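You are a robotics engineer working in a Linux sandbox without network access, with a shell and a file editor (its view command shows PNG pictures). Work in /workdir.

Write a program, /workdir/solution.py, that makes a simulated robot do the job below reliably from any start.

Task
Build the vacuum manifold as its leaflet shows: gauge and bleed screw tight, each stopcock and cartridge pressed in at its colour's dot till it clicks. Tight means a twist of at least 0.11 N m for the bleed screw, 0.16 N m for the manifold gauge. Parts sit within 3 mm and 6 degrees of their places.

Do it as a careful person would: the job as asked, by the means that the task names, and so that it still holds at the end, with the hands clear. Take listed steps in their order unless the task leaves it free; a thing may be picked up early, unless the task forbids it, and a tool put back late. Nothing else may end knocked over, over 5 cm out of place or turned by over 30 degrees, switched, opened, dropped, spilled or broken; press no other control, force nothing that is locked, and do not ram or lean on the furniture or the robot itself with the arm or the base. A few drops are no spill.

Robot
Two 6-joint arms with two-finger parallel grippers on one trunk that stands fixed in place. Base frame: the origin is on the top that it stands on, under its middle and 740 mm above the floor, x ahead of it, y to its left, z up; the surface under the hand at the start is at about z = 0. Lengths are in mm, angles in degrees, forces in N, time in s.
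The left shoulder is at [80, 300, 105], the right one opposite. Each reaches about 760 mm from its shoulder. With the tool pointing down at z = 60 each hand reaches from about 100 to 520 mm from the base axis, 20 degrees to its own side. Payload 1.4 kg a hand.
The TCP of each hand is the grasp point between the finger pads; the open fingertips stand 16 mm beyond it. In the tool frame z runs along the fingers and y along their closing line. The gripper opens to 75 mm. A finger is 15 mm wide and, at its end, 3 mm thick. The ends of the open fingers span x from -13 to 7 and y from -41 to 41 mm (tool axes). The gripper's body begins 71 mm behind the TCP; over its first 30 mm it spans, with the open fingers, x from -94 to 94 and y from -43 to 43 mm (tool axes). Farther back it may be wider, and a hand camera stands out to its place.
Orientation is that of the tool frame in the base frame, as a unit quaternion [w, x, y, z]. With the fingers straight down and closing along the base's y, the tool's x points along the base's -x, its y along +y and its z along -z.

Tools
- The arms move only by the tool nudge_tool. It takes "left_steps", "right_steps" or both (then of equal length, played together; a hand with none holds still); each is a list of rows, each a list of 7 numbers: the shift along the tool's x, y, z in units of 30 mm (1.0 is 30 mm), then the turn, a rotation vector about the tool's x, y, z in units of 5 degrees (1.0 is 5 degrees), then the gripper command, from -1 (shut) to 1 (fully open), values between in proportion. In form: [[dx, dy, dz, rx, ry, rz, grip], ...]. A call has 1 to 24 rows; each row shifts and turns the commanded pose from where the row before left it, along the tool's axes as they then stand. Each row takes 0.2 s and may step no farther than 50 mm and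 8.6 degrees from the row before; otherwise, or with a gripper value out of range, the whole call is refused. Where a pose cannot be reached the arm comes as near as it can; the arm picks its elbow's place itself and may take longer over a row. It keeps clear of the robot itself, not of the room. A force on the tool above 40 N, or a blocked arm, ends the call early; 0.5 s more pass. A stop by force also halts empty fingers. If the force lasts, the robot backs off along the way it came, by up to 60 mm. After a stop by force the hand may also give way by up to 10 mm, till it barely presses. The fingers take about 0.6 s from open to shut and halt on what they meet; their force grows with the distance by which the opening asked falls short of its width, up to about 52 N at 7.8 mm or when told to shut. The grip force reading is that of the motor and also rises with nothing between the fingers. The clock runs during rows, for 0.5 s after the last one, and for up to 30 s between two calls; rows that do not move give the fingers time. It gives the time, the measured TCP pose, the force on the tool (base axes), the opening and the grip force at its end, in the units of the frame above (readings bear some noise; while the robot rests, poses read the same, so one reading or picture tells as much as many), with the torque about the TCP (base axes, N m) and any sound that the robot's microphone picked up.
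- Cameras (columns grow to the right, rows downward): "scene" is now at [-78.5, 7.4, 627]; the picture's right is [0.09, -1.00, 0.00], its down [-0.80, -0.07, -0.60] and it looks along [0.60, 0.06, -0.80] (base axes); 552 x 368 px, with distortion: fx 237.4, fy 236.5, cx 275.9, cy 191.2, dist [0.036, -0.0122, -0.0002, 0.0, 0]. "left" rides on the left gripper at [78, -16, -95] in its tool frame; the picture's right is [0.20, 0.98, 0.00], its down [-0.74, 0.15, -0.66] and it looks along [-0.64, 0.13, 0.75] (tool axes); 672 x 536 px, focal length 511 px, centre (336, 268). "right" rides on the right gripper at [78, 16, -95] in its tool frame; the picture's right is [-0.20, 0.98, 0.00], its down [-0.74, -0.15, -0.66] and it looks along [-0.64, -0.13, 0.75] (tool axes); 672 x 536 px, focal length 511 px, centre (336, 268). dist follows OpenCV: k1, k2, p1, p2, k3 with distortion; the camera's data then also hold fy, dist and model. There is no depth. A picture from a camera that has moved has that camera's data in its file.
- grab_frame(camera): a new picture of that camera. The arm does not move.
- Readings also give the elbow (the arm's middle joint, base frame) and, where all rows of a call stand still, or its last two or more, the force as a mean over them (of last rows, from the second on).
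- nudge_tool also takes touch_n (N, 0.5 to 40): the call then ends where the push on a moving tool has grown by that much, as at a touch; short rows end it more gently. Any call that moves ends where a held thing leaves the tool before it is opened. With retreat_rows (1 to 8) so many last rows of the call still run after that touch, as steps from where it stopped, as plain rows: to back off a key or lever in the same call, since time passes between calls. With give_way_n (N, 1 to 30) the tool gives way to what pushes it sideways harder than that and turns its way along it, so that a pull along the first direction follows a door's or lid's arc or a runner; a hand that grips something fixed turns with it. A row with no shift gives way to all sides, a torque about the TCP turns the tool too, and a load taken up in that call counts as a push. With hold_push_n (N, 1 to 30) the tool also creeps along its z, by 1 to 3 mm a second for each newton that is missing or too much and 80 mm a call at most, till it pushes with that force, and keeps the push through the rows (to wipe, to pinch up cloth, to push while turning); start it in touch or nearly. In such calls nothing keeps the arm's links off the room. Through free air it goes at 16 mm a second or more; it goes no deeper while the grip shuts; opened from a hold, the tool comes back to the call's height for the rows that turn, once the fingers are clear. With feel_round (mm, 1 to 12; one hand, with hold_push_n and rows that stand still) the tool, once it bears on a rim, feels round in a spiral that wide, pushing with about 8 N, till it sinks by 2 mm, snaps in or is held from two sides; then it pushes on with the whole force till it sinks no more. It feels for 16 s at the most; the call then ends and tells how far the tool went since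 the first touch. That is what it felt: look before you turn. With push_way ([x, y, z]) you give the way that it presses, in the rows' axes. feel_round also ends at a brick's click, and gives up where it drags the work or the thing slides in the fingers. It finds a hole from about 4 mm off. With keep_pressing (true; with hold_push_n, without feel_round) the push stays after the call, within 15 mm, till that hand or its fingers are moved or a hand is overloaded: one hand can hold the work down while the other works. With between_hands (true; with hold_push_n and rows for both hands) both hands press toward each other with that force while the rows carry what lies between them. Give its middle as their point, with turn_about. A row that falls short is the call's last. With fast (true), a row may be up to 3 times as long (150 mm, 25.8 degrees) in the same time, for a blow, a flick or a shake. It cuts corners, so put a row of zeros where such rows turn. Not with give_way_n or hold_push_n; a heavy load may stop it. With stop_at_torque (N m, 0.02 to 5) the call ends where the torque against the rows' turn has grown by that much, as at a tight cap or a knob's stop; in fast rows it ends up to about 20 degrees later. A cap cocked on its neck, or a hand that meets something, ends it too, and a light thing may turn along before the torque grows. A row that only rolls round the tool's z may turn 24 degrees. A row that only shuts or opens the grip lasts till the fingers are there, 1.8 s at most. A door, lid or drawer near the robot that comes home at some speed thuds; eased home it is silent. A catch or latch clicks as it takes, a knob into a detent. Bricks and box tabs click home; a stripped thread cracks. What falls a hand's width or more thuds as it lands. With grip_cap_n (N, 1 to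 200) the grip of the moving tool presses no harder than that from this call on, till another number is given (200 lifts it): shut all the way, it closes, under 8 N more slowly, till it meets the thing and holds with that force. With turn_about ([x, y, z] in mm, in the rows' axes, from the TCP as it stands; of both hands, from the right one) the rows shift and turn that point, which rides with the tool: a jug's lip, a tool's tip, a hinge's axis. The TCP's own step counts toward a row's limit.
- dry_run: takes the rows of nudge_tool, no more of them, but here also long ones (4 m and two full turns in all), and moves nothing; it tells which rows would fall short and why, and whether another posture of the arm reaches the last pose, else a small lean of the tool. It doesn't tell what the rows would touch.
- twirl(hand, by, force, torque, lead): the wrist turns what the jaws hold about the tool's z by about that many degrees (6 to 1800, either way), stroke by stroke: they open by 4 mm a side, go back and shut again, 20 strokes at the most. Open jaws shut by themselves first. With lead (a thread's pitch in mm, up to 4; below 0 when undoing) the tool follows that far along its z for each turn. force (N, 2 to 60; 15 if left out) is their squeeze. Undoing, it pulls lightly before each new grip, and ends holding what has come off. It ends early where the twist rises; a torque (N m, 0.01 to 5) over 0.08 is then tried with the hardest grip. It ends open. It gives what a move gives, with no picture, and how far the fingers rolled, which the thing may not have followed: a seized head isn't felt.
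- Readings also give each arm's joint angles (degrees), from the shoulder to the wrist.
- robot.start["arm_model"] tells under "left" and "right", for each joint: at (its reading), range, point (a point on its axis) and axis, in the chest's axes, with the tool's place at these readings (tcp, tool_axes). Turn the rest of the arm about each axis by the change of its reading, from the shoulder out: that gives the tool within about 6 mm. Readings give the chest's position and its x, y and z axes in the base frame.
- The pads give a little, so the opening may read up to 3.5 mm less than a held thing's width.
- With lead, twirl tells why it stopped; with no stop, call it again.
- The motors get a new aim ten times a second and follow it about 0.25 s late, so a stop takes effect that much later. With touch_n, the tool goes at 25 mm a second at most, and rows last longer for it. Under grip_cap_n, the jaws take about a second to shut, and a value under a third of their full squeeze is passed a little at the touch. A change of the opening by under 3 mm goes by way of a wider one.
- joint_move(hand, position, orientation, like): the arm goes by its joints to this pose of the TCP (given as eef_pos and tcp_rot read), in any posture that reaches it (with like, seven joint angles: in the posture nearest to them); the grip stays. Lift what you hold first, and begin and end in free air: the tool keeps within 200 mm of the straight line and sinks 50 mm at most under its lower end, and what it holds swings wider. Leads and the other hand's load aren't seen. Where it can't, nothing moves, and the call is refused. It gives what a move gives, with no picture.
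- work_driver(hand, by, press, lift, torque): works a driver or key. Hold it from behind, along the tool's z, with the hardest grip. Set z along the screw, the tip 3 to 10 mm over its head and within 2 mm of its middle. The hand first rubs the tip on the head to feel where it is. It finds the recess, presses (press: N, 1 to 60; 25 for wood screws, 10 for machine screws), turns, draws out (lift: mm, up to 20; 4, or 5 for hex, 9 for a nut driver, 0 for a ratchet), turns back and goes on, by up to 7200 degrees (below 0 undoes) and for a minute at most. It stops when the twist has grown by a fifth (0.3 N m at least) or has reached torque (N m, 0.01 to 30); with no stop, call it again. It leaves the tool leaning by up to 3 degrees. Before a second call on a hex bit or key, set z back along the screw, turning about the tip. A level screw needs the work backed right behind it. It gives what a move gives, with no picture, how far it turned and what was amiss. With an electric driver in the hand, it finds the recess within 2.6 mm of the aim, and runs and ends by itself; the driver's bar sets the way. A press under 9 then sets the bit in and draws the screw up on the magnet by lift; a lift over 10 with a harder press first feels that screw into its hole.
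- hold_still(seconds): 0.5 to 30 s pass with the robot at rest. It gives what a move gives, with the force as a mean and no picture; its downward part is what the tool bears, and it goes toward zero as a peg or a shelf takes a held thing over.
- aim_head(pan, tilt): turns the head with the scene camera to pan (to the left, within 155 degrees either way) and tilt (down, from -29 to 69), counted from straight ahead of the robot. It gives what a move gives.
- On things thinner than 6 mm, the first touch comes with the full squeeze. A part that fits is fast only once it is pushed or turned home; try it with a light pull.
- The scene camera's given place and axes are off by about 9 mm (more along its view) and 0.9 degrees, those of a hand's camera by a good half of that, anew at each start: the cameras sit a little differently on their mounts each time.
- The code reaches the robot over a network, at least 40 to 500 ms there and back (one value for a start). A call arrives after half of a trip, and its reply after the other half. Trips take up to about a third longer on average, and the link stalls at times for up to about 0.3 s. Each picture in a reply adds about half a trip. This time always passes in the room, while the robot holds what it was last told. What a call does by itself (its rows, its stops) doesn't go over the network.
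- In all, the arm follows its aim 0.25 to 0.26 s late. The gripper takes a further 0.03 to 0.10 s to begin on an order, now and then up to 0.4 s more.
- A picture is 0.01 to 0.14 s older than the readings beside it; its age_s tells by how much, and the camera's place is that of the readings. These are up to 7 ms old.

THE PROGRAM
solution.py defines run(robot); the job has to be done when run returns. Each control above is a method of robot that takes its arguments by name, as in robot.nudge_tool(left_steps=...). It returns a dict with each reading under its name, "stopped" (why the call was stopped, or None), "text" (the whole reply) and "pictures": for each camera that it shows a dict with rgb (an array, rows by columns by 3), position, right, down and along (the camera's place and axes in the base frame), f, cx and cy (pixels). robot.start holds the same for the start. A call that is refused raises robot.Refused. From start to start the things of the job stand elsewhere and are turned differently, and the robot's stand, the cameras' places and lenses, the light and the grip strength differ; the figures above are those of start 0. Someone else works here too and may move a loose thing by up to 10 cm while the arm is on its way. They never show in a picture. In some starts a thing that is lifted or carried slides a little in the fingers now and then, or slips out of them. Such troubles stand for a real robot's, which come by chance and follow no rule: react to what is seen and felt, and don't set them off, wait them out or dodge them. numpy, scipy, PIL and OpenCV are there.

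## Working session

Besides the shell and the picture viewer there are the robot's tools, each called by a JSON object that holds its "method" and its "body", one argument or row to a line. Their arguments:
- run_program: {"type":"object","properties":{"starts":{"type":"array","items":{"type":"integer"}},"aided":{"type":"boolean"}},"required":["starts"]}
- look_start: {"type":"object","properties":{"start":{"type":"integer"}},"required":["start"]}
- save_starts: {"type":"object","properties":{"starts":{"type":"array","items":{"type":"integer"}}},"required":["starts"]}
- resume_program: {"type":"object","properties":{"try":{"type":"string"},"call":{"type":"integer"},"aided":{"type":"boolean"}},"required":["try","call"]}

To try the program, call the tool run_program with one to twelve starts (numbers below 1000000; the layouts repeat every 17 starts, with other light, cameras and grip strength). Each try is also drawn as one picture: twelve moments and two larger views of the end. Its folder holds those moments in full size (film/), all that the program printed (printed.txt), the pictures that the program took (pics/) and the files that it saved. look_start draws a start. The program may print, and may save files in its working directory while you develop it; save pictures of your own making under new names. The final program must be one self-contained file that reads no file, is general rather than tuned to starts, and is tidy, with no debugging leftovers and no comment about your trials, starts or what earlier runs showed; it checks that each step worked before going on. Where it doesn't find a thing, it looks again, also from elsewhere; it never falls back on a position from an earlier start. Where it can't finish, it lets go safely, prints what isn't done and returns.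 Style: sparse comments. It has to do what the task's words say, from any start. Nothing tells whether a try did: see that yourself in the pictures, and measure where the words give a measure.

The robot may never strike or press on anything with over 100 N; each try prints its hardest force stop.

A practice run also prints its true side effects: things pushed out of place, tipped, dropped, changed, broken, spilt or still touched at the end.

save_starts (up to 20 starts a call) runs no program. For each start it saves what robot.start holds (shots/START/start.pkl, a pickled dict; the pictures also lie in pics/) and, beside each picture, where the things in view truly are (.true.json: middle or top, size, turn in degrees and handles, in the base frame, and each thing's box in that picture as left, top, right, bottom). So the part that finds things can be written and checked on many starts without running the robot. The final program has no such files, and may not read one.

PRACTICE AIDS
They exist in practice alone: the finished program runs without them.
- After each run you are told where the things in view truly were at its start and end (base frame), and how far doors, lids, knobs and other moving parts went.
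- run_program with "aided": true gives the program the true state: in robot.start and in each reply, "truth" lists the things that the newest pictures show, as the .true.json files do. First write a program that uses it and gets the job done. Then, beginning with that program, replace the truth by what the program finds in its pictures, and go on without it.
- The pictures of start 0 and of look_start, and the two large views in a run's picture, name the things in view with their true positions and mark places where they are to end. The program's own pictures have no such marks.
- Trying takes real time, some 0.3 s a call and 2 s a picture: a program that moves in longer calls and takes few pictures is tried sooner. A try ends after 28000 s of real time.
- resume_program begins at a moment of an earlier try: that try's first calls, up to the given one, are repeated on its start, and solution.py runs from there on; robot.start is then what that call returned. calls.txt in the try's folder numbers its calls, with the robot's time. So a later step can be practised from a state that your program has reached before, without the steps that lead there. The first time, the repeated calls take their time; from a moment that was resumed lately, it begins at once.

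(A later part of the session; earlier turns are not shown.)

```bash
cd /workdir; cat src/g_hand.py
```

```text
# ---------------------------------------------------------------- an arm

LAG = np.array([.25, .65, .52, .42, .38, .32])
STIFFNESS = np.array([80., 80, 80, 10, 10, 10]) * DEG
OPEN = 75.


class Arm:
    """Moves one arm and tells where its tool truly is.

    The errors are, six each: joint offsets, backlash, sag under weight, the stand, the tool, and a
    rest that fades as the arm moves.
    """
    REST = np.array([.45, .45, .45, .1, .1, .1])

    def __init__(self, robot, world, side):
        self.robot, self.world, self.side = robot, world, side
        self.sign = s = 1 if side == 'left' else -1
        self.chain = Chain(robot.start, side)
        self.errors = np.array([[0, .35, .1, 0, 0, 0], [-.165, -.05, -.01, -.04, -.08, -.05], [0, .04, .03, .45, .55, 0],
                                [2, 0, -3, -.1, -1.05, 0], [.7, .43 * s - .12, -.9, -.16 * s, 0, 0], [0] * 6])
        root = np.diag(np.r_[.5, .5, .5, 2.8, 1.6, 2, [.05] * 6, .01, .02, .02, .15, .15, .05,
                             2, 2, 2, .2, .35, .01, .6, .6, .6, .3, .3, .3, self.REST])
        root[18, 3] = 4.1 * root[3, 3]
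        world.join(self, root @ root.T)
        world.arms.append(self)
        self.camera = Body(world, 'camera', self, MOUNTS[side], [4.5, 4, 5, .5, .5, .5])
        self.q = np.array(robot.start[side + '_joint angles'])[JOINTS]
        self.sense = np.zeros(6)
        self.note(robot.start)
        self.aim, self.way = self.q.copy(), np.zeros(6)
        self.opening, self.held, self.weight = OPEN, None, 0.

    @property
    def shape(self):
        return gripper_shape(self.side, round(self.width))

    @property
    def pose(self):
        return self.model(self.q)

    def limbs(self):
        joints, _, tool = self.chain.skeleton(self.q + self.errors[0])
        for a, b in ((joints[1], joints[2]), (joints[2], joints[3]), (joints[3], tool @ (-170 * Z))):
            across = unit(np.cross(b - a, [.01, 1, .01]))
            yield limb_shape(round(norm(b - a), -1)), Pose(a, np.array([across, np.cross(unit(b - a), across), unit(b - a)]).T)

    def model(self, q):
        offset, backlash, sag, stand, tool, rest = self.errors
        hub = Pose(self.chain.points[0])
        flange = self.chain.forward(q + offset + backlash * self.sense + sag * self.chain.weight_torques(q))
        return (hub.moved(stand) @ hub.inv() @ flange @ Pose().moved(tool)).moved(rest)

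    def sensitivity(self):
        pose, J = self.chain.jacobian(self.q + self.errors[0])
        H = np.zeros((6, len(self.world.cov)))
        H[:, self.slot] = np.hstack([J, J * self.sense, J * self.chain.weight_torques(self.q),
                                     shift_twist(pose.p - self.chain.points[0]), turn_twist(pose.R), np.eye(6)])
        return H

    def correct(self, d):
        self.errors = self.errors + d.reshape(6, 6)

    def note(self, reply):
        w, *xyz = reply[self.side + '_tcp_rot']
        read = Pose(reply[self.side + '_eef_pos'], Rotation.from_quat([*xyz, w]).as_matrix())
        q = np.array(reply[self.side + '_joint angles'])[JOINTS]
        pose, J = self.chain.jacobian(q)
        trust = np.array([.2, .2, .2, .1, .1, .1])
        self.moved_to(q + np.linalg.solve(np.eye(6) + J.T @ (trust[:, None] * J), J.T @ (trust * read.minus(pose))))
        self.width = reply[self.side + '_gripper_width']
        self.reply = reply

    def moved_to(self, q):
        step = q - self.q
        self.sense = np.clip(self.sense + step / .3, -1, 1)
        self.q = q
        keep = np.exp(-norm(step) / 12)
        rest, cov = slice(self.slot.stop - 6, self.slot.stop), self.world.cov
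        self.errors[5] *= keep
        cov[rest] *= keep
        cov[:, rest] *= keep
        cov[rest, rest] += np.diag((1 - keep * keep) * self.REST ** 2)

    def picture(self):
        data = self.robot.grab_frame(camera=self.side)['pictures'][self.side]
        return Picture(data, self.camera)

    def solve(self, goal, seed=None, margin=1.5):
        """Joint angles that bring the true tool to the goal, or None."""
        if seed is None:
            way = goal.p - self.chain.points[0]
            seed = np.array([np.arctan2(way[1], way[0]) / DEG, 25, 75, 70, 90, 0])
        q, left = self.chain.inverse(goal, seed, margin - 6)
        if left < 25:
            q, left = self.chain.inverse(goal, np.clip(q, *self.chain.range.T), margin, self.model)
        return q if left < .3 else None

    def reach(self, goal):
        q = self.solve(goal, self.q, 1.)
        if q is None:
            raise Trouble(f'the {self.side} arm cannot reach {goal.p.round()}')
        return q

    def strain(self, q, force, point=None):
        """How far the joints must be aimed beyond q to press with a force (N) at a point."""
        pose, J = self.chain.jacobian(q + self.errors[0])
        lever = np.zeros(3) if point is None else point - self.model(q).p
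        return (J[:3].T @ force / DEG + J[3:].T @ np.cross(lever, force)) / 1000 / STIFFNESS

    def carrying(self, q):
        return self.strain(q, Z * self.weight) if self.weight else np.zeros(6)

    def send(self, rows, **options):
        """Plays rows of shift (mm), turn (degrees) and opening; false if a stop that was asked for ended them."""
        rows = [[float(v) for v in (*shift / 30, *turn / 5, 2 * opening / OPEN - 1)] for shift, turn, opening in rows]
        self.heard = ''
        for i in range(0, len(rows), 24):
            self.note(self.robot.nudge_tool(**{self.side + '_steps': rows[i:i + 24]}, **options))
            self.heard += ' '.join(line for line in self.reply['text'].splitlines() if line.startswith('heard'))
            stopped = self.reply['stopped']
            if stopped:
                self.aim, self.way = self.q.copy(), np.zeros(6)
            if self.held and self.width < self.opening + 1:
                raise Dropped(f'the {self.held.name} slipped out of the {self.side} hand')
            if stopped and options:
                return False
            if stopped:
                raise Trouble(f'the {self.side} arm was stopped: {stopped}')
        return True

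    def command(self, aims):
        """Sends the motors through these joint aims."""
        rows, pose = [], self.chain.forward(self.aim)
        for q in np.clip(aims, *(self.chain.range + [.2, -.2]).T):
            step = pose.inv() @ self.chain.forward(q)
            count = int(max(norm(step.p) / 45, norm(rotvec(step.R)) / 8)) + 1
            for part in [self.chain.forward(self.aim + (q - self.aim) * (i + 1) / count) for i in range(count)]:
                step, pose = pose.inv() @ part, part
                rows.append((step.p, rotvec(step.R), self.opening))
            self.aim = q
        self.send(rows)

    def roll(self, angle, step=22., before=None, after=None, **options):
        """Turns the last joint alone to this angle, with an opening set before and after."""
        turn, still = angle - self.aim[5], np.zeros(3)
        count = int(abs(turn) / step) + 1
        first = self.opening if before is None else before
        self.opening = first if after is None else after
        self.aim = np.r_[self.aim[:5], angle]
        return self.send([(still, still, first)] * 2 * (before is not None) + [(still, Z * turn / count, first)] * count
                         + [(still, still, first), (still, still, self.opening)] * (after is not None), **options)

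    def follow(self, path):
        """Goes through the joint angles of the path, aiming ahead by what friction holds back."""
        lag = self.way * np.clip(self.way * (self.aim - self.q - self.carrying(self.q)), .3 * LAG, 2.2 * LAG)
        aims, last = [], self.q
        for q in path:
            turned = (q - last) * self.way < -.08 + 9 * (self.way == 0)
            self.way = np.where(turned, np.sign(q - last), self.way)
            lag = np.where(turned, self.way * LAG, lag)
            last = np.where((q - last) * self.way > 0, q, last)
            aims.append(q + lag + self.carrying(q))
        self.command(aims + aims[-1:])

    def press(self, goal, forces, point):
        """Presses with these forces, one after the other, while the tool stays at about the goal."""
        q = self.reach(goal)
        self.command([q + self.carrying(q) + self.strain(q, np.array(force), point) for force in forces])
        self.way = np.zeros(6)

    def paced(self, corners, speed):
        """Joint angles for each row along the corners, eased at both ends; speed is in mm a row."""
        corners = np.array(corners)
        poses = [self.chain.forward(q) for q in corners]
        legs = [max(norm(a.minus(b) * [1, 1, 1, 0, 0, 0]), 4.5 * norm(a.minus(b)[3:]), 5 * np.abs(qa - qb).max(), 1e-6)
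                for a, b, qa, qb in zip(poses, poses[1:], corners, corners[1:])]
        count = int(sum(legs) / speed) + (3 if sum(legs) > speed else 1)
        weights = np.minimum(np.minimum(np.arange(count) + 1, count - np.arange(count)), 3)
        along = np.cumsum(weights) / weights.sum() * sum(legs)
        return list(np.array([np.interp(along, np.r_[0, np.cumsum(legs)], column) for column in corners.T]).T)

    def trace(self, poses, speed):
        self.follow(self.paced([self.q] + [self.reach(pose) for pose in poses], speed))

    def line(self, goal, speed=12.):
        start = self.pose
        way = goal.minus(start)
        count = int(max(norm(way[:3]) / 15, norm(way[3:]) / 5)) + 1
        self.trace([start.moved(way * (i + 1) / count) for i in range(count)], speed)

    def settle(self, goal, within, tries=3):
        """Works the pads to their place against the friction."""
        for _ in range(tries):
            if norm((goal @ PAD - self.pose @ PAD) * [1, 1, .7]) > within:
                self.trace([goal], 2)

    def grip(self, opening):
        self.opening = float(np.clip(opening, 0, OPEN))
        self.command([self.aim] * 3)

    def rise(self, height):
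        """Goes straight up by this much, or as far as it can."""
        for goal in (raised(self.pose, height * share) for share in (1, .7, .4)):
            if self.solve(goal, self.q, 1.) is not None:
                return self.line(goal, 10)

    def gaps(self, path, without=(), width=None):
        """Clearance of the hand and its load at each of these joint angles."""
        skin = gripper_shape(self.side, round(width or self.width)).skin
        load = self.held.family() if self.held else []
        if load:
            skin = np.vstack([skin, self.held.local @ self.held.shape.skin])
        path = np.array(path)
        gaps = self.world.clearance((self.model(path) @ skin).reshape(-1, 3), [self, *load, *without])
        return np.minimum(gaps.reshape(len(path), -1).min(1), self.own_gaps(path, skin))

    def own_gaps(self, path, skin):
        """Clearance of points of the tool from the arm's own foot and upper arm, and of the arm from the wall."""
        (foot, shoulder, elbow, *wrist), _, tool = self.chain.skeleton(np.array(path))
        gaps = [joint[:, 1] - 48 - self.world.wall for joint in (elbow, *wrist[:2])]
        for a, b in ((foot * [1, 1, 0], shoulder), (shoulder, elbow)):
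            pts, way = tool @ skin[::2] - a[:, None], (b - a)[:, None]
            pts -= np.clip((pts * way).sum(2) / (way * way).sum(2), 0, 1)[..., None] * way
            gaps.append(np.sqrt((pts * pts).sum(2).min(1)) - 58)
        return np.min(gaps, axis=0)

    def route(self, goal, margin):
        """Corners of a clear way to the goal in joint space."""
        ends = np.array([self.q, goal])
        end_gaps = np.minimum(self.gaps(ends), margin) - 2.5
        end_points = self.model(ends).p
        rng, limits = self.world.rng, (self.chain.range + [2, -2]).T
        lift = np.array([0, -.6, .5, .1, 0, 0])
        ways = [[]] + [[q + lift * a for q, a in zip(ends, pair)] for pair in itertools.product((0, 5, 10, 16, 24), repeat=2)]
        ways.sort(key=lambda way: sum(norm(v - q) for v, q in zip(way, ends)))
        for size in np.linspace(4, 22, 120):
            ways.append([q + lift * size * rng.uniform(0, 1.5) + rng.normal(size=6) * size * .4 for q in ends])
        best = -np.inf, None
        for i, way in enumerate(ways):
            corners = [self.q, *(np.clip(q, *limits) for q in way), goal]
            path = np.array(self.paced(corners, 14))
            away = np.linalg.norm(self.model(path).p[:, None] - end_points, axis=2)
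            need = np.minimum((end_gaps + .2 * np.maximum(away - 15, 0)).min(1), margin)
            if (self.gaps(path[2::5]) - need[2::5]).min() > best[0] if len(path) > 5 else True:
                best = max(best, ((self.gaps(path) - need).min(), corners), key=lambda pair: pair[0])
            if best[0] >= -.03 * i:
                break
        note('route', i, best[0]) if i > 26 else 0
        if best[0] < -.6 * margin:
            raise Trouble(f'no clear way for the {self.side} arm')
        return best[1]

    def travel(self, goal, margin=22., speed=30.):
        """Goes round everything to a pose or to joint angles."""
        q = self.solve(goal) if isinstance(goal, Pose) else goal
        if q is None:
            raise Trouble(f'the {self.side} arm cannot reach {goal.p.round()}')
        self.follow(self.paced(self.route(q, margin), speed))
        self.restate()

    def restate(self):
        """Gives the motors their aim outright, so that the errors of relative rows do not add up."""
        pose = self.chain.forward(self.aim)
        x, y, z, w = Rotation.from_matrix(pose.R).as_quat().tolist()
        try:
            self.note(self.robot.joint_move(hand=self.side, position=pose.p.tolist(), orientation=[w, x, y, z],
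                                            like=np.insert(self.aim, 2, 0).tolist()))
        except self.robot.Refused:
            pass


class Head:
    """The scene camera."""

    def __init__(self, robot, world):
        self.robot, self.mount = robot, Body(world, 'head')
        self.camera = Body(world, 'camera', self.mount, Pose(), [5, 5, 8, .6, .6, .6])

    def picture(self):
        data = self.robot.grab_frame(camera='scene')['pictures']['scene']
        self.mount.local = stated_pose(data)
        return Picture(data, self.camera, 9.)
```

```bash
cd /workdir; cat src/j_job.py
```

```text
# ---------------------------------------------------------------- the job

Hold = namedtuple('Hold', 'width height spare squeeze weight lift round pitches')
HOLDS = {'insert': Hold(32, 17.5, 18, 8, .5, 25, False, (0, 8, 16)),
         'vial': Hold(16.7, 41, 14, 4.5, 0, 28, True, (0, 8, 16, 24)),
         'chamber': Hold(58, 65, 17, 58, 3, 18, False, (20, 25, 30, 35, 40)),
         'lid': Hold(58, 18, 17, 58, 2.5, 25, False, (0, 8, 16, 24, 32)),
         'screw': Hold(22, 21.5, 16, 22, 0, 22, True, (0, 10, 20, 30, 36)),
         'gauge': Hold(42, 33, 16, 42, .5, 22, True, (0, 10, 20, 30, 36)),
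         'stopcock': Hold(13, 39, 14, 13, 0, 32, True, (0, 10, 20, 28, 35, 42)),
         'cartridge': Hold(15.2, 50, 16, 15.2, 0, 34, True, (10, 20, 28, 35, 42))}
# Length and width of the long parts where they fit, and whether they go into (1) or over (-1) their seats.
FITS = {'insert': (136, 32, 1), 'chamber': (242, 50, -1), 'lid': (241, 49, 1)}
# The way of their leading corner (x, y, z from the rim's corner) and how much they pitch and roll meanwhile.
HOOK = ((-3, -3, 4, 1, 1), (-3, -3, -4, 1, 1), (3.5, -3, -4.5, 1, 1), (2.5, -3, -4, 0, 1), (0, 3.5, -4.5, 0, 1),
        (0, 3, -5.5, 0, 0), (0, 0, -7, 0, 0))
MAJOR = ('insert', 'base', 'lid', 'right tray', 'left tray', 'chamber')

# A part goes depth mm into its parent; a threaded one then ends at the height tight.
Step = namedtuple('Step', 'part parent seat depth snaps tight', defaults=(False, None))
LEAFLET = [Step('insert', 'base', flat(POCKET, 0, 11), 7),
           *(Step(f'vial {i + 1}', 'insert', flat(-x, 0, 0), 18) for i, x in enumerate(WELLS)),
           Step('chamber', 'base', flat(0, 0, 11), 7),
           Step('lid', 'chamber', flat(0, 0, 67), 7),
           Step('screw', 'lid', flat(SCREW_PORT, 0, 13.3), 3.7, tight=7.5),
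           Step('gauge', 'lid', flat(GAUGE_PORT, 0, 12.3), 4.7, tight=8),
           *(Step(f'{colour} stopcock', 'lid', flat(x, 0, -4), 21, True) for colour, x in PORTS.items()),
           *(Step(f'{colour} cartridge', f'{colour} stopcock', flat(0, 0, 38.2), 8.4, True) for colour in PORTS)]


def sort_of(body):
    return body.kind.split()[-1]


def any_turn(body):
    return HOLDS[sort_of(body)].round and sort_of(body) != 'stopcock'


def ends_of(body):
    """The points of a part that have to meet their places."""
    return np.zeros((1, 3)) if HOLDS[sort_of(body)].round else np.outer([1, -1], X) * body.shape.skin[:, 0].max()


def grasps(sort, pitch):
    """Poses of the tool in the frame of the part, each with what speaks against it."""
    hold = HOLDS[sort]
    if sort == 'stopcock':
        ways = [(side + off, hold.height + 6.5 * (abs(off) > 8), 0, 5 * (abs(off) > 8) + abs(off) / 6)
                for side in (90, 270) for off in (0, 8, -8, 20, -20, 35, -35, 50, -50)]
    elif hold.round:
        ways = [(heading, hold.height, 0, 0) for heading in range(0, 360, 15)]
    else:
        ways = [(heading, hold.height, along, along / 4) for heading in (0, 180) for along in (0, 25, 45)]
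    for heading, height, along, cost in ways:
        R = hand_axes(heading, pitch)
        yield Pose([-along * np.cos(heading * DEG), 0, height] - R @ PAD, R), cost + pitch / 3


class Job:
    def __init__(self, robot):
        self.robot, self.world = robot, World()
        self.left, self.right = (Arm(robot, self.world, side) for side in ('left', 'right'))
        self.head = Head(robot, self.world)
        self.named = {}

    def other(self, arm):
        return self.right if arm is self.left else self.left

    # ------------------------------------------------------------ looking

    def stock(self, kind):
        body = self.named[kind] = self.world.add(kind, None, flat(0, 0, 0, -90), np.zeros(6))
        for i, (part, at) in enumerate(STOCK.get(kind, ())):
            play = .6 if part == 'vial' else .3
            thing = self.world.add(part, body, Pose(at), [play, play, .1, .5, .5, 2 if 'stopcock' in part else .01])
            thing.name = f'vial {i + 1}' if part == 'vial' else part
            self.named[thing.name] = thing
        return body

    def survey(self):
        """Finds the large things with the scene camera, then learns the errors of both arms on them."""
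        pic = self.head.picture()
        for kind in MAJOR:
            body = self.stock(kind)
            y = {'left tray': 230, 'right tray': -230}.get(kind, 0)
            for pan in (0, 12, -12, None):
                if self.world.seek(pic, body, (335, y), (245, 210)):
                    break
                if pan is None:
                    raise Trouble(f'the {kind} is nowhere to be seen')
                self.robot.aim_head(pan=pan + y / 12, tilt=48)
                pic = self.head.picture()
        self.world.put_wall(wall_in(pic) + 15)
        for arm in self.world.arms:
            self.world.see(arm.picture(), [arm])
        for arm in (self.right, self.left):
            tray = arm.side + ' tray'
            for kind, turn in ((tray, 0), ('lid', 20), ('base', -25), ('insert', 30), (tray, -50)):
                self.look(arm, self.named[kind].pose.p + Z * 20, turn * arm.sign)
            self.park(arm)
        pic.pose = pic.camera.pose
        self.world.put_wall(wall_in(pic) + 3)

    def missing(self, pic, shown):
        """The things on the table that are not in their places, though this share of them is in view."""
        for body in self.world.things:
            if body.parent is None and body.kind in MAJOR:
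                fit = self.world.fit(pic.thin_lines() if body.kind == 'chamber' else pic, body.family())
                whole = Edges(pic, [(b.shape, b.pose) for b in body.family()], []).n
                if fit.edges.n > shown * whole and fit.share < body.shape.need:
                    yield body, fit.share

    def check_table(self):
        """Finds again whatever has been moved on the table."""
        if not any(self.missing(self.head.picture(), .7)):
            return
        for arm in self.world.arms:
            self.park(arm)
        pic = self.head.picture()
        for body, share in list(self.missing(pic, .3)):
            was = body.pose
            if self.world.seek(pic, body, was.p, (130, 130), share + .15):
                print(f'the {body.name} has been moved by {norm(body.pose.p - was.p):.0f} mm')

    def glance(self, arm, *focus):
        """Takes a picture and corrects all that it shows; gives the things that were seen."""
        pic, world = arm.picture(), self.world
        groups, seen = [], []
        for body in world.things:
            covered = body.kind == 'insert' and self.named['chamber'].parent is self.named['base']
            if body.kind in MAJOR and not isinstance(body.parent, Arm) and not covered:
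                group = [body]
                for member in group:
                    group += [b for b in world.things if b.parent is member and b.kind not in MAJOR and b not in focus]
                count = Edges(pic, [(b.shape, b.pose) for b in group], world.scene(group)).n
                if count > (12 if body in focus else 50):
                    groups.append((count, group))
        groups = [group for _, group in sorted(groups, key=lambda g: -g[0])]
        groups += [[body] for body in focus if all(body is not group[0] for group in groups)]
        for slides in ((0,), (3, 10)):
            for group in groups:
                roots = {body.root for body in focus} - {body.root for body in seen}
                if (slides == (0,) or group[0].root in roots) and world.see(pic, group, slides):
                    seen.append(group[0])
        return seen

    def look(self, arm, point, turn=0., *focus):
        """Goes to where the hand camera sees the point, and glances."""
        way = point - arm.chain.points[0]
        heading = np.arctan2(way[1], way[0]) / DEG + turn
        for pitch, distance, swing in itertools.product((5, 15, 25, -8), (215, 240, 265), (0, -25, 25)):
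            R = hand_axes(heading + swing, pitch)
            q = arm.solve(Pose(point - R @ (arm.camera.local.p + unit([-.5, .1 * arm.sign, .86]) * distance), R))
            if q is not None and arm.gaps([q])[0] > 35:
                arm.travel(q, 35)
                return self.glance(arm, *focus)
        return []

    def watch(self, arm, point):
        """Brings the free hand's camera to where it sees the point from its own side."""
        best = (np.inf, None)
        for heading, pitch, distance in itertools.product((0, 15, 30, 45, 60, 80), (0, 15, 30, 45), (230, 280, 330)):
            R = hand_axes(-heading * arm.sign, pitch)
            goal = Pose(point - R @ (arm.camera.local.p + unit([-.52, .1 * arm.sign, .85]) * distance), R)
            cost = abs(heading - 20) + distance / 3
            q = arm.solve(goal) if cost < best[0] else None
            if q is not None and arm.gaps([q])[0] > 42:
                best = cost, q
        if best[1] is not None:
            arm.travel(best[1])
        return best[1] is not None

    def park(self, arm):
        place = Pose([310, 295 * arm.sign, 215], hand_axes(0, 24))
        if norm(arm.pose.p - place.p) > 30:
            arm.travel(place)

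    # ------------------------------------------------------------ taking and placing

    def stance(self, arm, part, tool, lift):
        """What speaks against working with the tool at this pose and above it."""
        q = arm.solve(tool, margin=3)
        high = None if q is None else arm.solve(raised(tool, lift), q, 2.5)
        if high is None:
            return np.inf
        hold = HOLDS[sort_of(part)]
        skin = gripper_shape(arm.side, round(min(hold.width + hold.spare, OPEN))).skin
        own = arm.own_gaps([q, high], skin).min()
        skin = np.vstack([raised(tool, h) @ skin[skin[:, 2] < (20 if h else 0)] for h in (0, 12, 30)])
        gap = min(own / 2, self.world.clearance(skin, [*self.world.arms, part]).min())
        return (np.inf if gap < 1 else 60 / min(gap, 14)) + abs(q[5]) / 20 + abs(q[4] - 90) / 10

    def plan(self, part, seat, depth):
        """The arm and its grasp for which the part and its seat are both within reach and clear."""
        sort, best = sort_of(part), (np.inf,)
        hold = HOLDS[sort]
        free = any_turn(part)
        for arm, pitch in itertools.product(sorted(self.world.arms, key=lambda a: -a.sign * part.pose.p[1]), hold.pitches):
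            across = 30 * (part.pose.p[1] * arm.sign < -120)
            if across + pitch / 3 + 8 > best[0]:
                continue
            tools, costs = zip(*grasps(sort, pitch))
            picks = np.add(costs, across) + [self.stance(arm, part, part.pose @ tool, hold.lift + 12) for tool in tools]
            puts = np.array([self.stance(arm, part, seat @ tool, depth + 22) if (picks.min() if free else cost) < best[0] else np.inf
                             for tool, cost in zip(tools, picks)])
            i, j = (picks.argmin(), puts.argmin()) if free else ((picks + puts).argmin(),) * 2
            if picks[i] + puts[j] < best[0]:
                best = picks[i] + puts[j], arm, tools[i]
        if best[0] == np.inf:
            raise Trouble(f'no grasp for the {part.name}')
        note('plan', best[1].side, 'cost %.0f' % best[0], best[2].p, best[2].R[:, 2])
        return best[1:]

    def pick(self, arm, part, grasp):
        hold = HOLDS[sort_of(part)]
        self.park(self.other(arm))
        arm.opening = min(hold.width + hold.spare, OPEN)
        arm.travel(raised(part.pose @ grasp, hold.lift + 10))
        if part not in self.glance(arm, part):
            raise Trouble(f'the {part.name} is not where it was')
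        arm.line(raised(part.pose @ grasp, 18))
        if not {part, part.parent} & {*self.glance(arm, part)}:
            raise Trouble(f'the {part.name} is not where it was')
        arm.settle(raised(part.pose @ grasp, 18), 3, 1)
        arm.line(part.pose @ grasp, 6)
        arm.settle(part.pose @ grasp, 1.3)
        note('before grip', (arm.pose.inv() @ part.pose).inv().minus(grasp))
        arm.grip(hold.width - hold.squeeze)
        if not max(arm.opening + 1, hold.width - 4) < arm.width < hold.width + 5:
            arm.grip(hold.width + hold.spare)
            raise Trouble(f'the fingers missed the {part.name}')
        part.pass_to(arm)
        part.loosen([.4, 1.5, .3, 2, 1, .01 if hold.round else 2], hold.height)
        part.pinch(hold.height, hold.round)
        arm.held, arm.weight = part, hold.weight
        arm.line(raised(arm.pose, hold.lift), 8)
        self.check_hold(arm)
        note('in hand', part.local.inv().minus(grasp), arm.width)

    def check_hold(self, arm, *focus):
        """Measures the held part anew, as it may have slid between the pads; gives the things seen."""
        arm.held.slide(.25)
        seen = self.glance(arm, arm.held, *focus)
        if arm.held not in seen:
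            raise Trouble(f'the {arm.held.name} cannot be made out in the hand')
        return seen

    def facing(self, arm, parent, step):
        """The seat, turned to suit the arm where the part's turn is free."""
        if not any_turn(arm.held):
            return step.seat
        return min((step.seat @ flat(0, 0, 0, turn) for turn in range(0, 360, 10)),
                   key=lambda seat: self.stance(arm, arm.held, self.above(arm, parent, seat, 0), step.depth + 22))

    def carry(self, arm, parent, seat, depth, second_look):
        """Brings the held part over its seat; gives the other arm too if its camera looks on."""
        part, other = arm.held, self.other(arm)
        arm.travel(self.above(arm, parent, seat, depth + 20))
        seen = self.check_hold(arm, parent)
        point = (parent.pose @ seat).p + Z * 20 + Y * other.sign * .55 * ends_of(part)[0, 0]
        watched = second_look and self.watch(other, point)
        if watched:
            seen += self.glance(other, part, parent)
        if not any(body.root is parent.root for body in seen):
            raise Trouble(f'the {parent.name} is not where it was')
        return [other] if watched else []

    @staticmethod
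    def above(arm, parent, seat, height):
        """The tool's pose with the held part this far above its seat."""
        return raised(parent.pose @ seat, height) @ arm.held.local.inv()

    @staticmethod
    def height(part, parent, seat):
        return ((parent.pose.inv() @ part.pose) @ ends_of(part))[:, 2].max() - seat.p[2]

    def push(self, arm, parent, seat, force):
        goal = self.above(arm, parent, seat, max(self.height(arm.held, parent, seat) - .5, 0))
        arm.press(goal, [-Z * force * share for share in (.4, .7, .9, 1, 1)], arm.held.pose.p)
        self.tell('pressed %g' % force, arm, parent, seat)

    def tell(self, what, arm, parent, seat):
        note(what, (parent.pose.inv() @ arm.held.pose).minus(seat), arm.reply[arm.side + '_ft_force'], arm.heard)

    def hook_in(self, arm, parent, seat, depth, helpers, attempt):
        """Sets a long part in by one corner, draws it against an end and a side of its seat, and levels it."""
        part, ways = arm.held, []
        length, width, inward = FITS[part.kind]
        for signs in itertools.product((1, -1), (1, -1), (0,)):
            corner, locals_ = np.multiply(signs, [length, width, 0]) / 2, []
            for x, y, z, pitch, roll in HOOK:
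                R = rot([-100 * roll / corner[1], 100 * pitch / corner[0], 0])
                locals_.append(Pose(corner - R @ corner + np.multiply(signs, [x, y, 0]) * inward + Z * (depth + z), R))
            if all(arm.solve(self.above(arm, parent, seat @ local, 0), arm.q) is not None for local in locals_):
                ways.append(locals_)
        if not ways:
            raise Trouble(f'no room to set the {part.name} in')
        first, *rest = ways[attempt % len(ways)]
        arm.line(self.above(arm, parent, seat @ first, 0), 6)
        self.inspect(arm, parent, helpers)
        arm.settle(self.above(arm, parent, seat @ first, 0), 1.8, 2)
        self.tell('hover', arm, parent, seat @ first)
        arm.trace([self.above(arm, parent, seat @ local, 0) for local in rest], 2.5)

    def peg_in(self, arm, parent, seat, depth, helpers, attempt):
        """Lowers a round part into its hole. It rocks upright on the way, as joints in motion follow best."""
        part, angle = arm.held, 2.4 * attempt
        target = flat(*np.array([np.cos(angle), np.sin(angle)]) * .75 * np.sqrt(max(attempt - 1, 0))) @ seat
        axis = parent.pose.R.T @ unit((part.pose.p - arm.chain.points[0]) * [1, 1, 0])

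        def over(height):
            return self.above(arm, parent, target.moved(np.r_[0, 0, 0, axis * .2 * height]), depth + height)
        for run_up in range(4):
            arm.line(over(12), 6)
            arm.line(over(3), 2.5)
            if run_up == 0:
                self.inspect(arm, parent, helpers)
            self.tell('hover', arm, parent, target)
            if norm(((parent.pose.inv() @ part.pose).p - target.p)[:2]) < .7 + .15 * run_up:
                break
        arm.line(over(-4), 1.5)

    def inspect(self, arm, parent, helpers):
        self.check_hold(arm, parent)
        for helper in helpers:
            self.glance(helper, arm.held, parent)

    def enter(self, arm, parent, seat, depth, helpers, attempt):
        """One try at getting the held part past the rim of its seat; true if it went in."""
        (self.hook_in if arm.held.kind in FITS else self.peg_in)(arm, parent, seat, depth, helpers, attempt)
        self.tell('down', arm, parent, seat)
        inside = depth - min(2.4, .5 * depth)
        if self.height(arm.held, parent, seat) > inside:
            self.push(arm, parent, seat, 3.5)
        if self.height(arm.held, parent, seat) < inside:
            return True
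        arm.line(raised(arm.pose, 12), 4)
        return False

    def lower(self, arm, parent, seat, step, helpers):
        part = arm.held
        if not any(self.enter(arm, parent, seat, step.depth, helpers, attempt) for attempt in range(7)):
            raise Trouble(f'the {part.name} does not go in')
        if self.height(part, parent, seat) > 3 and 'snap' not in arm.heard:
            arm.line(self.above(arm, parent, seat, 0), 4)
        for force in (13, 19, 26) if step.snaps else (4, 8):
            if 'snap' not in arm.heard:
                self.push(arm, parent, seat, force)
            if 'snap' in arm.heard if step.snaps else self.height(part, parent, seat) < 2.2:
                return
        raise Trouble(f'the {part.name} does not go home')

    def release(self, arm, parent, seat):
        part = arm.held
        hold = HOLDS[sort_of(part)]
        arm.command([(arm.aim + arm.q) / 2, arm.q])
        arm.held, arm.weight, arm.way = None, 0., np.zeros(6)
        arm.grip(hold.width + hold.spare)
        part.put(parent, seat, [.45, .45, .4, .4, .4, 3 if sort_of(part) == 'stopcock' else .3])
        arm.rise(30)

    def verify(self, arm, part, seat):
        seen = part in self.glance(arm, part)
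        if not seen:
            part.loosen([1, 1, 3, 2, 2, 1])
            seen = part in self.look(arm, part.pose.p + Z * 20, 0, part)
        note('left at', part.local.minus(seat), seen)
        if not seen or abs(self.height(part, part.parent, seat)) > 2.6:
            raise Trouble(f'the {part.name} does not sit in its place')

    def install(self, step, attempt):
        part, parent = self.named[step.part], self.named[step.parent]
        arm = part.parent
        if arm not in self.world.arms:
            arm, grasp = self.plan(part, parent.pose @ step.seat, step.depth)
            self.pick(arm, part, grasp)
        seat = self.facing(arm, parent, step)
        helpers = self.carry(arm, parent, seat, step.depth, attempt > 0 or part.kind in MAJOR)
        self.lower(arm, parent, seat, step, helpers)
        self.release(arm, parent, seat)
        self.verify(arm, part, seat)

    # ------------------------------------------------------------ turning

    def wrench(self, arm, part, roll):
        """The tool upright round the knob, with the last joint at about this angle."""
        way = part.pose.p - arm.chain.points[0]
        axis = part.parent.pose @ [*part.local.p[:2], 21 if part.kind == 'screw' else 35]
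        return Pose(axis + Z * 16, hand_axes(np.arctan2(way[1], way[0]) / DEG - roll))

    def tighten(self, step):
        part, hold = self.named[step.part], HOLDS[step.part]
        costs = [sum(self.stance(arm, part, self.wrench(arm, part, roll), 5) for roll in (-100, -50, 0, 50, 100))
                 + norm(part.pose.p - arm.chain.points[0]) / 4 for arm in self.world.arms]
        if min(costs) == np.inf:
            raise Trouble(f'no way to turn the {part.name}')
        arm, wide = self.world.arms[np.argmin(costs)], hold.width + 12
        self.park(self.other(arm))
        arm.opening = wide + 6
        tool = self.wrench(arm, part, 0)
        hover = raised(tool, 32) @ Pose(R=rot([0, -12, 0]))
        arm.travel(hover)
        if part not in self.glance(arm, part):
            raise Trouble(f'the {part.name} is not where it was')
        arm.line(self.wrench(arm, part, 0), 6)
        self.glance(arm, part)
        arm.settle(self.wrench(arm, part, 0), 1)
        for stroke in range(16):
            arm.roll(-110, before=wide, after=hold.width - 3)
            gripped = arm.width, arm.reply[arm.side + '_gripper_force']
            free = arm.roll(110, stop_at_torque=.12)
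            note('stroke', gripped, arm.q[5], arm.reply[arm.side + '_wrist_torque'], arm.pose.minus(self.wrench(arm, part, arm.q[5])))
            if not free:
                break
        arm.roll(0, before=wide)
        arm.settle(self.wrench(arm, part, 0), 1.3, 2)
        arm.grip(0)
        for _ in range(4):
            free = arm.roll(arm.aim[5] + 16, .8, stop_at_torque=.33)
            note('twist', arm.q[5], arm.aim[5], arm.reply[arm.side + '_wrist_torque'], arm.heard)
            if not free:
                break
        for _ in range(3):
            was = arm.q[5]
            arm.roll(was + 3.4, 1.2)
            note('hold', arm.q[5] - was, arm.reply[arm.side + '_wrist_torque'], arm.heard)
        arm.roll(arm.q[5])
        arm.grip(wide + 6)
        part.put(part.parent, Pose([*step.seat.p[:2], step.tight]), [.4, .4, 1.2, .3, .3, .01])
        arm.line(hover)
        self.verify(arm, part, Pose([*step.seat.p[:2], step.tight]))

    # ------------------------------------------------------------ the whole

    def recover(self):
        for arm in self.world.arms:
            if arm.gaps([arm.q])[0] < 25:
                arm.rise(35)
            if not arm.held:
                self.park(arm)

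    def do(self, step):
        placed = False
        for attempt in range(4):
            try:
                self.check_table()
                if not placed:
                    self.install(step, attempt)
                    placed = True
                if step.tight:
                    self.tighten(step)
                return
            except Dropped:
                raise
            except Trouble as trouble:
                print(f'{trouble}; trying again')
                self.recover()
        raise Trouble(f'the {step.part} could not be fitted')
```

```bash
cd /workdir; cat dev/build.py dev/harness.py dev/dry.py dev/d.py dev/lib.py dev/ed.py dev/cmp.py dev/l3.py
```

```text
import sys,glob,os
o=dict(RESUME=None,FROM=None,UNTIL=None,SAVE=1,X=None)
o.update(a.split('=') for a in sys.argv[1:])
s=''.join(open(f).read() for f in sorted(glob.glob('/workdir/src/*.py')))
if o['RESUME']:
    r,c=o['RESUME'].split(':'); o['RESUME']=glob.glob(f'/workdir/runs/{r}/ck_{c}.pkl')[0]
    for l in open(os.path.dirname(o['RESUME'])+'/notes.txt'):
        if l.startswith('== '+c.replace('_',' ')): print(l)
s+='\n\n'+''.join(f'{k}={(int(v) if str(v).isdigit() else v)!r}\n' for k,v in o.items() if k!='X')+open('/workdir/dev/harness.py').read()
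if o['X']: s+='\n'+open('/workdir/dev/'+o['X']).read()
open('/workdir/solution.py','w').write(s); compile(s,'s','exec')
import pickle, time, sys, io, traceback, re
np.set_printoptions(precision=1,suppress=True,linewidth=200)
NOTES=open('notes.txt','w')
_print=print
def note(*a):
    _print('  [%d]'%DBG['rob'].n,*['%.1f'%v if isinstance(v,float) else v for v in a],file=NOTES,flush=True)
def print(*a):
    note(*a); _print('[%d]'%DBG['rob'].n,*a)
class Rob:
    def __init__(s,robot): s.r=robot; s.start=robot.start; s.Refused=robot.Refused; s.n=0; s.log=[]; s.truth={}
    def __getattr__(s,name):
        def call(**k):
            try: r=getattr(s.r,name)(**k)
            except s.Refused as e:
                note('REFUSED',name,str(e)[:200]); raise
            s.n+=1
            for t in r.get('truth') or []: s.truth[t['name']]=t
            s.log.append((s.n,name,k,{a:b for a,b in r.items() if a not in('pictures',)}))
            for l in r['text'].split('\n'):
                if name!='grab_frame' and not re.match(r'(t:|left_|right_|chest|head pan|truth|(left|right) joints allow)',l): note('<%s> %s'%(name,l[:260]))
            return r
        return call
class Pk(pickle.Pickler):
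    def persistent_id(s,o): return 'robot' if isinstance(o,Rob) else None
def unpickle(f,rob):
    class U(pickle.Unpickler):
        def persistent_load(s,i): return rob
        def find_class(s,m,n): return globals()[n] if n in globals() and not m.startswith(('numpy','builtins')) else super().find_class(m,n)
    return U(f).load()
def dump(o,f):
    import types
    m=sys.modules.setdefault(Job.__module__,types.ModuleType(Job.__module__))
    for k,v in list(globals().items()):
        if isinstance(v,type): setattr(m,k,v)
    Pk(f).dump(o)
DBG=dict(pic=None,fits=[],n=0,rob=None)
def flush():
    pic=DBG['pic']
    if pic is None: return
    k=2; a=cv2.resize(pic.rgb.astype(np.uint8)[:,:,::-1],None,fx=k,fy=k,interpolation=cv2.INTER_CUBIC)
    txt=[]
    for g,f in DBG['fits']:
        e=f.edges; ok=getattr(f,'seen',None)
        if ok is None or len(ok)!=e.n: ok=np.zeros(e.n,bool)
        for uv,o in zip(e.uv,ok): cv2.circle(a,tuple(((uv+.5)*k*4-2).astype(int)),6 if pic.grain==1 else 3,((0,255,0) if getattr(f,'good',1) else (255,255,0)) if o else (0,0,255),-1,cv2.LINE_AA,2)
        txt.append('%s %.2f n%d s%.0f%s'%(g,f.share,f.count,f.surprise,'' if getattr(f,'good',1) else ' BAD'))
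        FITLOG.append((DBG['n'],pic.grain,g,f.share,f.count,e.n,f.surprise,getattr(f,'good',None)))
    if pic.rgb.shape[1]>600: a=a[::-1,::-1].copy()
    for i,t in enumerate(['call %d'%DBG['n']]+txt): cv2.putText(a,t,(8,30+30*i),0,.9,(0,255,255),2,cv2.LINE_AA)
    cv2.imwrite('d%04d.jpg'%DBG['n'],a,[1,70])
    bad=[t for t in txt if 'BAD' in t]
    if bad: note('pic',DBG['n'],'; '.join(bad))
    DBG['pic']=None
_fit=World.fit
def fit_(s,pic,group,*a,**k):
    if DBG['pic'] is None or DBG['n']!=DBG['rob'].n:
        flush(); DBG.update(pic=pic,fits=[],n=DBG['rob'].n)
        if SAVE:
            with open('w%04d.pkl'%DBG['n'],'wb') as f: dump((s,{**vars(pic),'rgb':cv2.imencode('.jpg',pic.rgb.astype(np.uint8),[1,97,cv2.IMWRITE_JPEG_SAMPLING_FACTOR,cv2.IMWRITE_JPEG_SAMPLING_FACTOR_444])[1],'blurs':{}}),f)
    f=_fit(s,pic,group,*a,**k); DBG['fits'].append((getattr(group[0],'name','fingers'),f)); return f
World.fit=fit_
_glance=Job.glance
def glance_(s,*a,**k):
    r=_glance(s,*a,**k); flush(); return r
Job.glance=glance_
_note=Arm.note
def note_(s,reply):
    _note(s,reply)
    if hasattr(s,'aim'): AIMS.append((DBG['rob'].n,s.side,s.aim.copy(),s.q.copy(),np.r_[reply[s.side+'_ft_force'],reply[s.side+'_wrist_torque']],s.held and s.held.name,s.pose.p,s.pose.R,s.held and s.held.pose.p,s.held and s.held.pose.R))
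Arm.note=note_; AIMS=[]; FITLOG=[]
def checkpoint(job,name):
    with open('ck_%s.pkl'%name.replace(' ','_'),'wb') as f: dump((job,name,DBG['rob'].n),f)
    _print('==',name,'call',DBG['rob'].n,'%.0fs'%(time.time()-T0),'cpu %.0f'%time.process_time(),file=NOTES,flush=True)
T0=time.time()
def run(robot):
    rob=DBG['rob']=Rob(robot); skip=None; job=None
    try:
        if RESUME:
            job,skip,rob.n=unpickle(open(RESUME,'rb'),rob); skip=FROM or skip
        else:
            job=Job(rob); job.survey()
        for step in LEAFLET:
            if skip and step.part!=skip: continue
            skip=None
            checkpoint(job,step.part)
            if step.part==UNTIL: break
            job.do(step)
        else:
            for arm in job.world.arms: job.park(arm)
            print('all done')
    except Exception as e:
        note(traceback.format_exc()[-900:]); print('ENDED',repr(e))
        if job:
            for side in('scene','left','right'): rob.grab_frame(camera=side)
            checkpoint(job,'end')
    flush(); pickle.dump((rob.log,AIMS,FITLOG),open('log.pkl','wb'))
import sys,traceback; sys.path.insert(0,'/workdir/dev')
from s6 import *
import lib
out=[]
lib.note=lambda *a: (out.append(a), print("     ",*a) if a[0]=="route" and os.environ.get("V") else 0)
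import os
def send(s,rows,**k):
    s.moved_to(np.clip(s.aim-s.way*LAG-s.carrying(s.aim),*s.chain.range.T)); s.heard='snap' if s.held and sort_of(s.held) in('stopcock','cartridge') and s.held.pose.p[2]<(65 if 'stopc' in s.held.kind else 111) and len(rows)==5 else ''
    w=s.job.wanted if s.opening<s.job.wanted else s.opening
    s.width=w; s.job.calls+=1+len(rows)//25
    return not k
Arm.send=send; Arm.restate=lambda s:None; Arm.picture=lambda s:None
_pick=Job.pick
def pick(s,arm,part,grasp):
    s.wanted=HOLDS[sort_of(part)].width; s.line.append('%s:%s%d'%(''.join(w[:2] if len(part.name.split())==1 else w[0] for w in part.name.split()),arm.side[0],np.arccos(-grasp.R[2,2])/DEG+.5)); _pick(s,arm,part,grasp)
Job.pick=pick
Job.glance=lambda s,arm,*f:list(s.world.things)
Job.check_table=lambda s:None
_watch=Job.watch
def watch(s,*a):
    r=_watch(s,*a)
    if not r: s.line.append('NOWATCH')
    return r
Job.watch=watch
WALLS=[-464,-474,-418,-432,-486,-456,-442,-478,-474,-502,-448,-448,-470,-422,-488,-422,-438]
def placed(s,seed=0):
    st=pickle.load(open(f'shots/{s}/start.pkl','rb')); job=Job(Fake(st)); job.line=[]; job.wanted=0; job.calls=0
    P=truth_poses(json.load(open(f'shots/{s}/pics/000_scene.true.json'))['things'])
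    for k in MAJOR: job.stock(k).local=P[k]
    job.world.put_wall(WALLS[s]+3); rng=np.random.default_rng(seed+s)
    for arm in job.world.arms:
        arm.job=job; arm.correct(rng.multivariate_normal(np.zeros(36),job.world.cov[arm.slot,arm.slot]))
    job.world.cov*=1e-4
    return job
if __name__=='__main__':
  for s in eval(sys.argv[1]):
    job=placed(s,int(sys.argv[2]) if sys.argv[2:] else 0); t=time.time(); lib.print=lambda *a: job.line.append('<<%s>>'%a[0])
    try:
        for arm in job.world.arms: job.park(arm)
        for step in LEAFLET: job.do(step)
        for arm in job.world.arms: job.park(arm)
    except Trouble as e: job.line.append('ENDED %s'%e)
    except Exception: traceback.print_exc()
    print(s,'%.0fs'%(time.time()-t),job.calls,' '.join(job.line),flush=True)
import sys,glob; sys.path.insert(0,'/workdir/dev')
from mont import *
ims=[]; r=None
for a in sys.argv[1:]:
    if '_' in a: r=glob.glob(f'/workdir/runs/{a}')[0]; continue
    fs=sorted(glob.glob(r+'/d*.jpg')); ims.append(cv2.imread(min(fs,key=lambda f:abs(int(f[-8:-4])-int(a)))))
n=len(ims)
mont(ims,'/workdir/v/a.png',min(n,3) if n!=4 else 2,False,{1:.9,2:.65,4:.6}.get(n,.42))
import glob,pickle,sys,time,json
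sys.path.insert(0,'/workdir/dev')
from mont import mont
for _f in sorted(glob.glob('/workdir/src/*.py')): exec(compile(open(_f).read(),_f,'exec'))
np.set_printoptions(precision=2,suppress=True,linewidth=200)
def loadw(run,n):
    r=glob.glob(f'/workdir/runs/{run}*')[0]
    class U(pickle.Unpickler):
        def persistent_load(s,i): return None
        def find_class(s,m,k): return globals()[k] if k in globals() and not m.startswith(('numpy','builtins')) else super().find_class(m,k)
    w,d=U(open(f'{r}/w{int(n):04d}.pkl','rb')).load()
    pic=Picture.__new__(Picture); pic.__dict__.update(d); pic.rgb=cv2.imdecode(d['rgb'],1).astype(np.float32)
    return w,pic
def named(w,n): return [b for b in w.things if b.name==n][0]
def side_view(pic,pose,half=22,z0=-6,z1=50,k=9):
    """rectify onto the plane through the axis facing the camera"""
    e=unit((pose.inv()@pic.pose.p)*[1,1,0]); t=np.cross(Z,e)
    xs,zs=np.meshgrid(np.arange(-half,half,1/k),np.arange(z1,z0,-1/k))
    a=lookup(pic.rgb,pic.project(pose@(xs[...,None]*t+zs[...,None]*Z)))
    a=(255*(a/255)**.7).astype(np.uint8)[:,:,::-1].copy()
    for z in range(-5,z1,5):
        y=int((z1-z)*k); cv2.line(a,(0,y),(14,y),(0,255,0),1); cv2.putText(a,str(z),(16,y+4),0,.4,(0,255,255))
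    for x in range(-20,21,5): cv2.line(a,(int((x+half)*k),a.shape[0]-10),(int((x+half)*k),a.shape[0]),(0,255,0),1)
    return a
def note(*a): print('   ',*a)
def sub(f,a,b,n=1):
    p='/workdir/src/'+f if '/' not in f else '/workdir/'+f
    s=open(p).read(); assert s.count(a)>=1,(f,a[:60]); assert n!=1 or s.count(a)==1,('many',f,a[:60]); open(p,'w').write(s.replace(a,b))
def cut(f,a,b,new):
    p='/workdir/src/'+f if '/' not in f else '/workdir/'+f
    s=open(p).read(); i=s.index(a); j=s.index(b,i+1) if b else len(s); open(p,'w').write(s[:i]+new+s[j:])
import sys; sys.path.insert(0,'/workdir/dev')
from lib import *
TN={'insert':'vial insert','base':'manifold base','chamber':'manifold chamber','lid':'manifold lid','screw':'bleed screw','gauge':'manifold gauge','left tray':'vial stand','right tray':'cartridge stand'}
HALF={'insert':9,'base':9,'chamber':37,'lid':8.5,'screw':12.5,'gauge':20.5,'vial':27.5,'stopcock':23.5,'cartridge':35.5,'tray':11}
def loadlog(run): return pickle.load(open(glob.glob(f'/workdir/runs/{run}*/log.pkl')[0],'rb'))
def tr(r,name,near):
    c=[t for t in r.get('truth') or [] if t['name']==('amber vial' if name.startswith('vial') else TN.get(name,name))]
    return min(c,key=lambda t:norm(t['centre']-near)) if c else None
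if __name__=='__main__':
    log,aims,fits=loadlog(sys.argv[1]); L={n:r for n,_,_,r in log}
    for a in aims:
        if a[5] and int(sys.argv[2])<=a[0]<=int(sys.argv[3]):
            p=Pose(a[8],a[9]); c=p@(Z*HALF[a[5].split()[-1] if not a[5].startswith('vial') else 'vial']); t=tr(L[a[0]],a[5],c)
            if t: print(a[0],a[5],'est',c.round(1),'%.1f %.1f'%(p.yaw,p.tilt),'true',t['centre'],t['yaw'],t['tilt'],'d',(c-t['centre']).round(1))
import sys; sys.path.insert(0,'/workdir/dev')
from cmp import *
log,aims,fits=loadlog(sys.argv[1]); L={n:(nm,k,r) for n,nm,k,r in log}
np.set_printoptions(precision=2,suppress=True,linewidth=200,floatmode='fixed',sign=' ')
for lo,hi in zip(sys.argv[2::2],sys.argv[3::2]):
  last={}
  for a in aims:
    p=last.get(a[1]); last[a[1]]=a
    if int(lo)<=a[0]<=int(hi) and p: print(a[0],a[1][0],L[a[0]][0][:2],'daim',a[2]-p[2],'dq',a[3]-p[3],'lag',a[2]-a[3])
  print()
```

```bash
cd /workdir; cat dev/s6.py | head -40; export OMP_NUM_THREADS=1; (timeout 560 python dev/dry.py "[0,1,2,3,4,5,6,7,8]" > /tmp/dry1.txt 2>&1 &) ; timeout 560 python dev/dry.py "[9,10,11,12,13,14,15,16]" > /tmp/dry2.txt 2>&1; sleep 15; cat /tmp/dry1.txt /tmp/dry2.txt
```

```text
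import sys; sys.path.insert(0,'/workdir/dev')
from s4 import *
import lib
class Stop(Exception): pass
class Fake:
    Refused=KeyError
    def __init__(s,st): s.start=st
    def grab_frame(s,camera):
        if camera!='scene': raise Stop
        return s.start
    def aim_head(s,**k): print('  LOOK AGAIN'); raise Stop
def surveyed(s):
    st=pickle.load(open(f'shots/{s}/start.pkl','rb')); job=Job(Fake(st))
    try: job.survey()
    except Stop: pass
    return job
if __name__=='__main__':
  for s in eval(sys.argv[1]):
    t=time.time(); job=surveyed(s); t=time.time()-t
    P=truth_poses(json.load(open(f'shots/{s}/pics/000_scene.true.json'))['things'])
    pic=job.head.picture()
    print(s,'%.0fs'%t,' '.join('%s%s %.2f'%(k[:3],job.named[k].pose.minus(p)[[0,1,5]].round().astype(int),job.world.fit(pic.thin_lines() if k=='chamber' else pic,job.named[k].family()).share) for k,p in P.items() if k in job.named),flush=True)
0 98s 358 in:l0 v1:l8 v2:l0 v3:l0 v4:l0 ch:l30 li:r8 sc:l20 ga:l30 rs:r20 ys:r10 gs:r10 bs:r10 rc:r20 yc:r20 gc:r20 bc:r20
1 92s 362 in:l0 v1:l8 v2:l8 v3:l0 v4:l0 ch:r20 li:r0 sc:l20 ga:l30 rs:r20 ys:r10 gs:r10 bs:r10 rc:r20 yc:r20 gc:r20 bc:r20
2 104s 338 in:l0 NOWATCH v1:l0 v2:l0 v3:l0 v4:l0 ch:l20 NOWATCH li:l0 sc:l10 ga:l20 rs:r20 ys:l28 gs:r20 bs:r10 rc:r28 yc:r20 gc:l28 bc:r20
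3 67s 357 in:l0 NOWATCH v1:l8 v2:l0 v3:l0 v4:l0 ch:r40 li:r8 sc:l20 ga:l20 rs:r28 ys:r20 gs:r10 bs:r10 rc:r28 yc:r20 gc:r20 bc:r10
4 61s 356 in:r0 v1:l8 v2:l0 v3:l0 v4:l0 ch:r35 li:r8 sc:l20 ga:l30 rs:r20 ys:r20 gs:r20 bs:r10 rc:r28 yc:r20 gc:r20 bc:r20
5 79s 354 in:l0 v1:l0 v2:l0 v3:l0 v4:l0 ch:r30 li:l0 sc:l10 ga:l20 rs:r35 ys:r28 gs:r20 bs:r20 rc:r28 yc:r28 gc:r20 bc:r20
9 99s 358 in:l0 v1:l0 v2:l0 v3:l0 v4:l0 ch:l35 li:r0 sc:l20 ga:l30 rs:r20 ys:r20 gs:r35 bs:r10 rc:r28 yc:r42 gc:r20 bc:r20
10 98s 352 in:l0 NOWATCH v1:l0 v2:l0 v3:l0 v4:l0 ch:r20 li:l0 sc:l0 ga:l10 rs:r35 ys:r28 gs:r20 bs:r10 rc:r28 yc:r28 gc:r20 bc:r20
11 96s 358 in:r0 v1:l0 v2:l0 v3:l0 v4:l0 ch:r20 li:r8 sc:l10 ga:l20 rs:r28 ys:r20 gs:r20 bs:r10 rc:r28 yc:r20 gc:r20 bc:r20
12 67s 358 in:r0 v1:l0 v2:l0 v3:l0 v4:l0 ch:l35 li:r8 sc:l20 ga:l30 rs:r20 ys:r20 gs:r10 bs:r10 rc:r20 yc:r20 gc:r20 bc:r20
13 64s 276 in:l0 v1:l0 v2:l0 v3:l0 v4:l0 ch:l30 li:l8 NOWATCH sc:l10 ga:l20 rs:r35 ys:r28 gs:r20 bs:r20 rc:r28 yc:r28 gc:r20 bc:r20
14 81s 361 in:l0 v1:l8 v2:l0 v3:l0 v4:l0 ch:l40 li:r0 sc:l20 ga:l30 rs:r20 ys:r20 gs:r10 bs:r10 rc:r28 yc:r20 gc:r20 bc:r20
```

```bash
cd /workdir; cat /tmp/dry1.txt /tmp/dry2.txt | cut -c1-10 | tr '\n' ' '; pgrep -fa dry.py; grep '^==' runs/011_start3/notes.txt; python dev/build.py
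```

```text
0 98s 358  1 92s 362  2 104s 338 3 67s 357  4 61s 356  5 79s 354  9 99s 358  10 98s 352 11 96s 358 12 67s 358 13 64s 276 14 81s 361 == insert call 37 434s cpu 131
== vial 1 call 101 612s cpu 151
== vial 2 call 131 722s cpu 165
== vial 3 call 164 873s cpu 193
== vial 4 call 196 982s cpu 207
== chamber call 226 1108s cpu 225
== lid call 263 1328s cpu 272
== screw call 297 1507s cpu 300
== end call 332 1661s cpu 329
```

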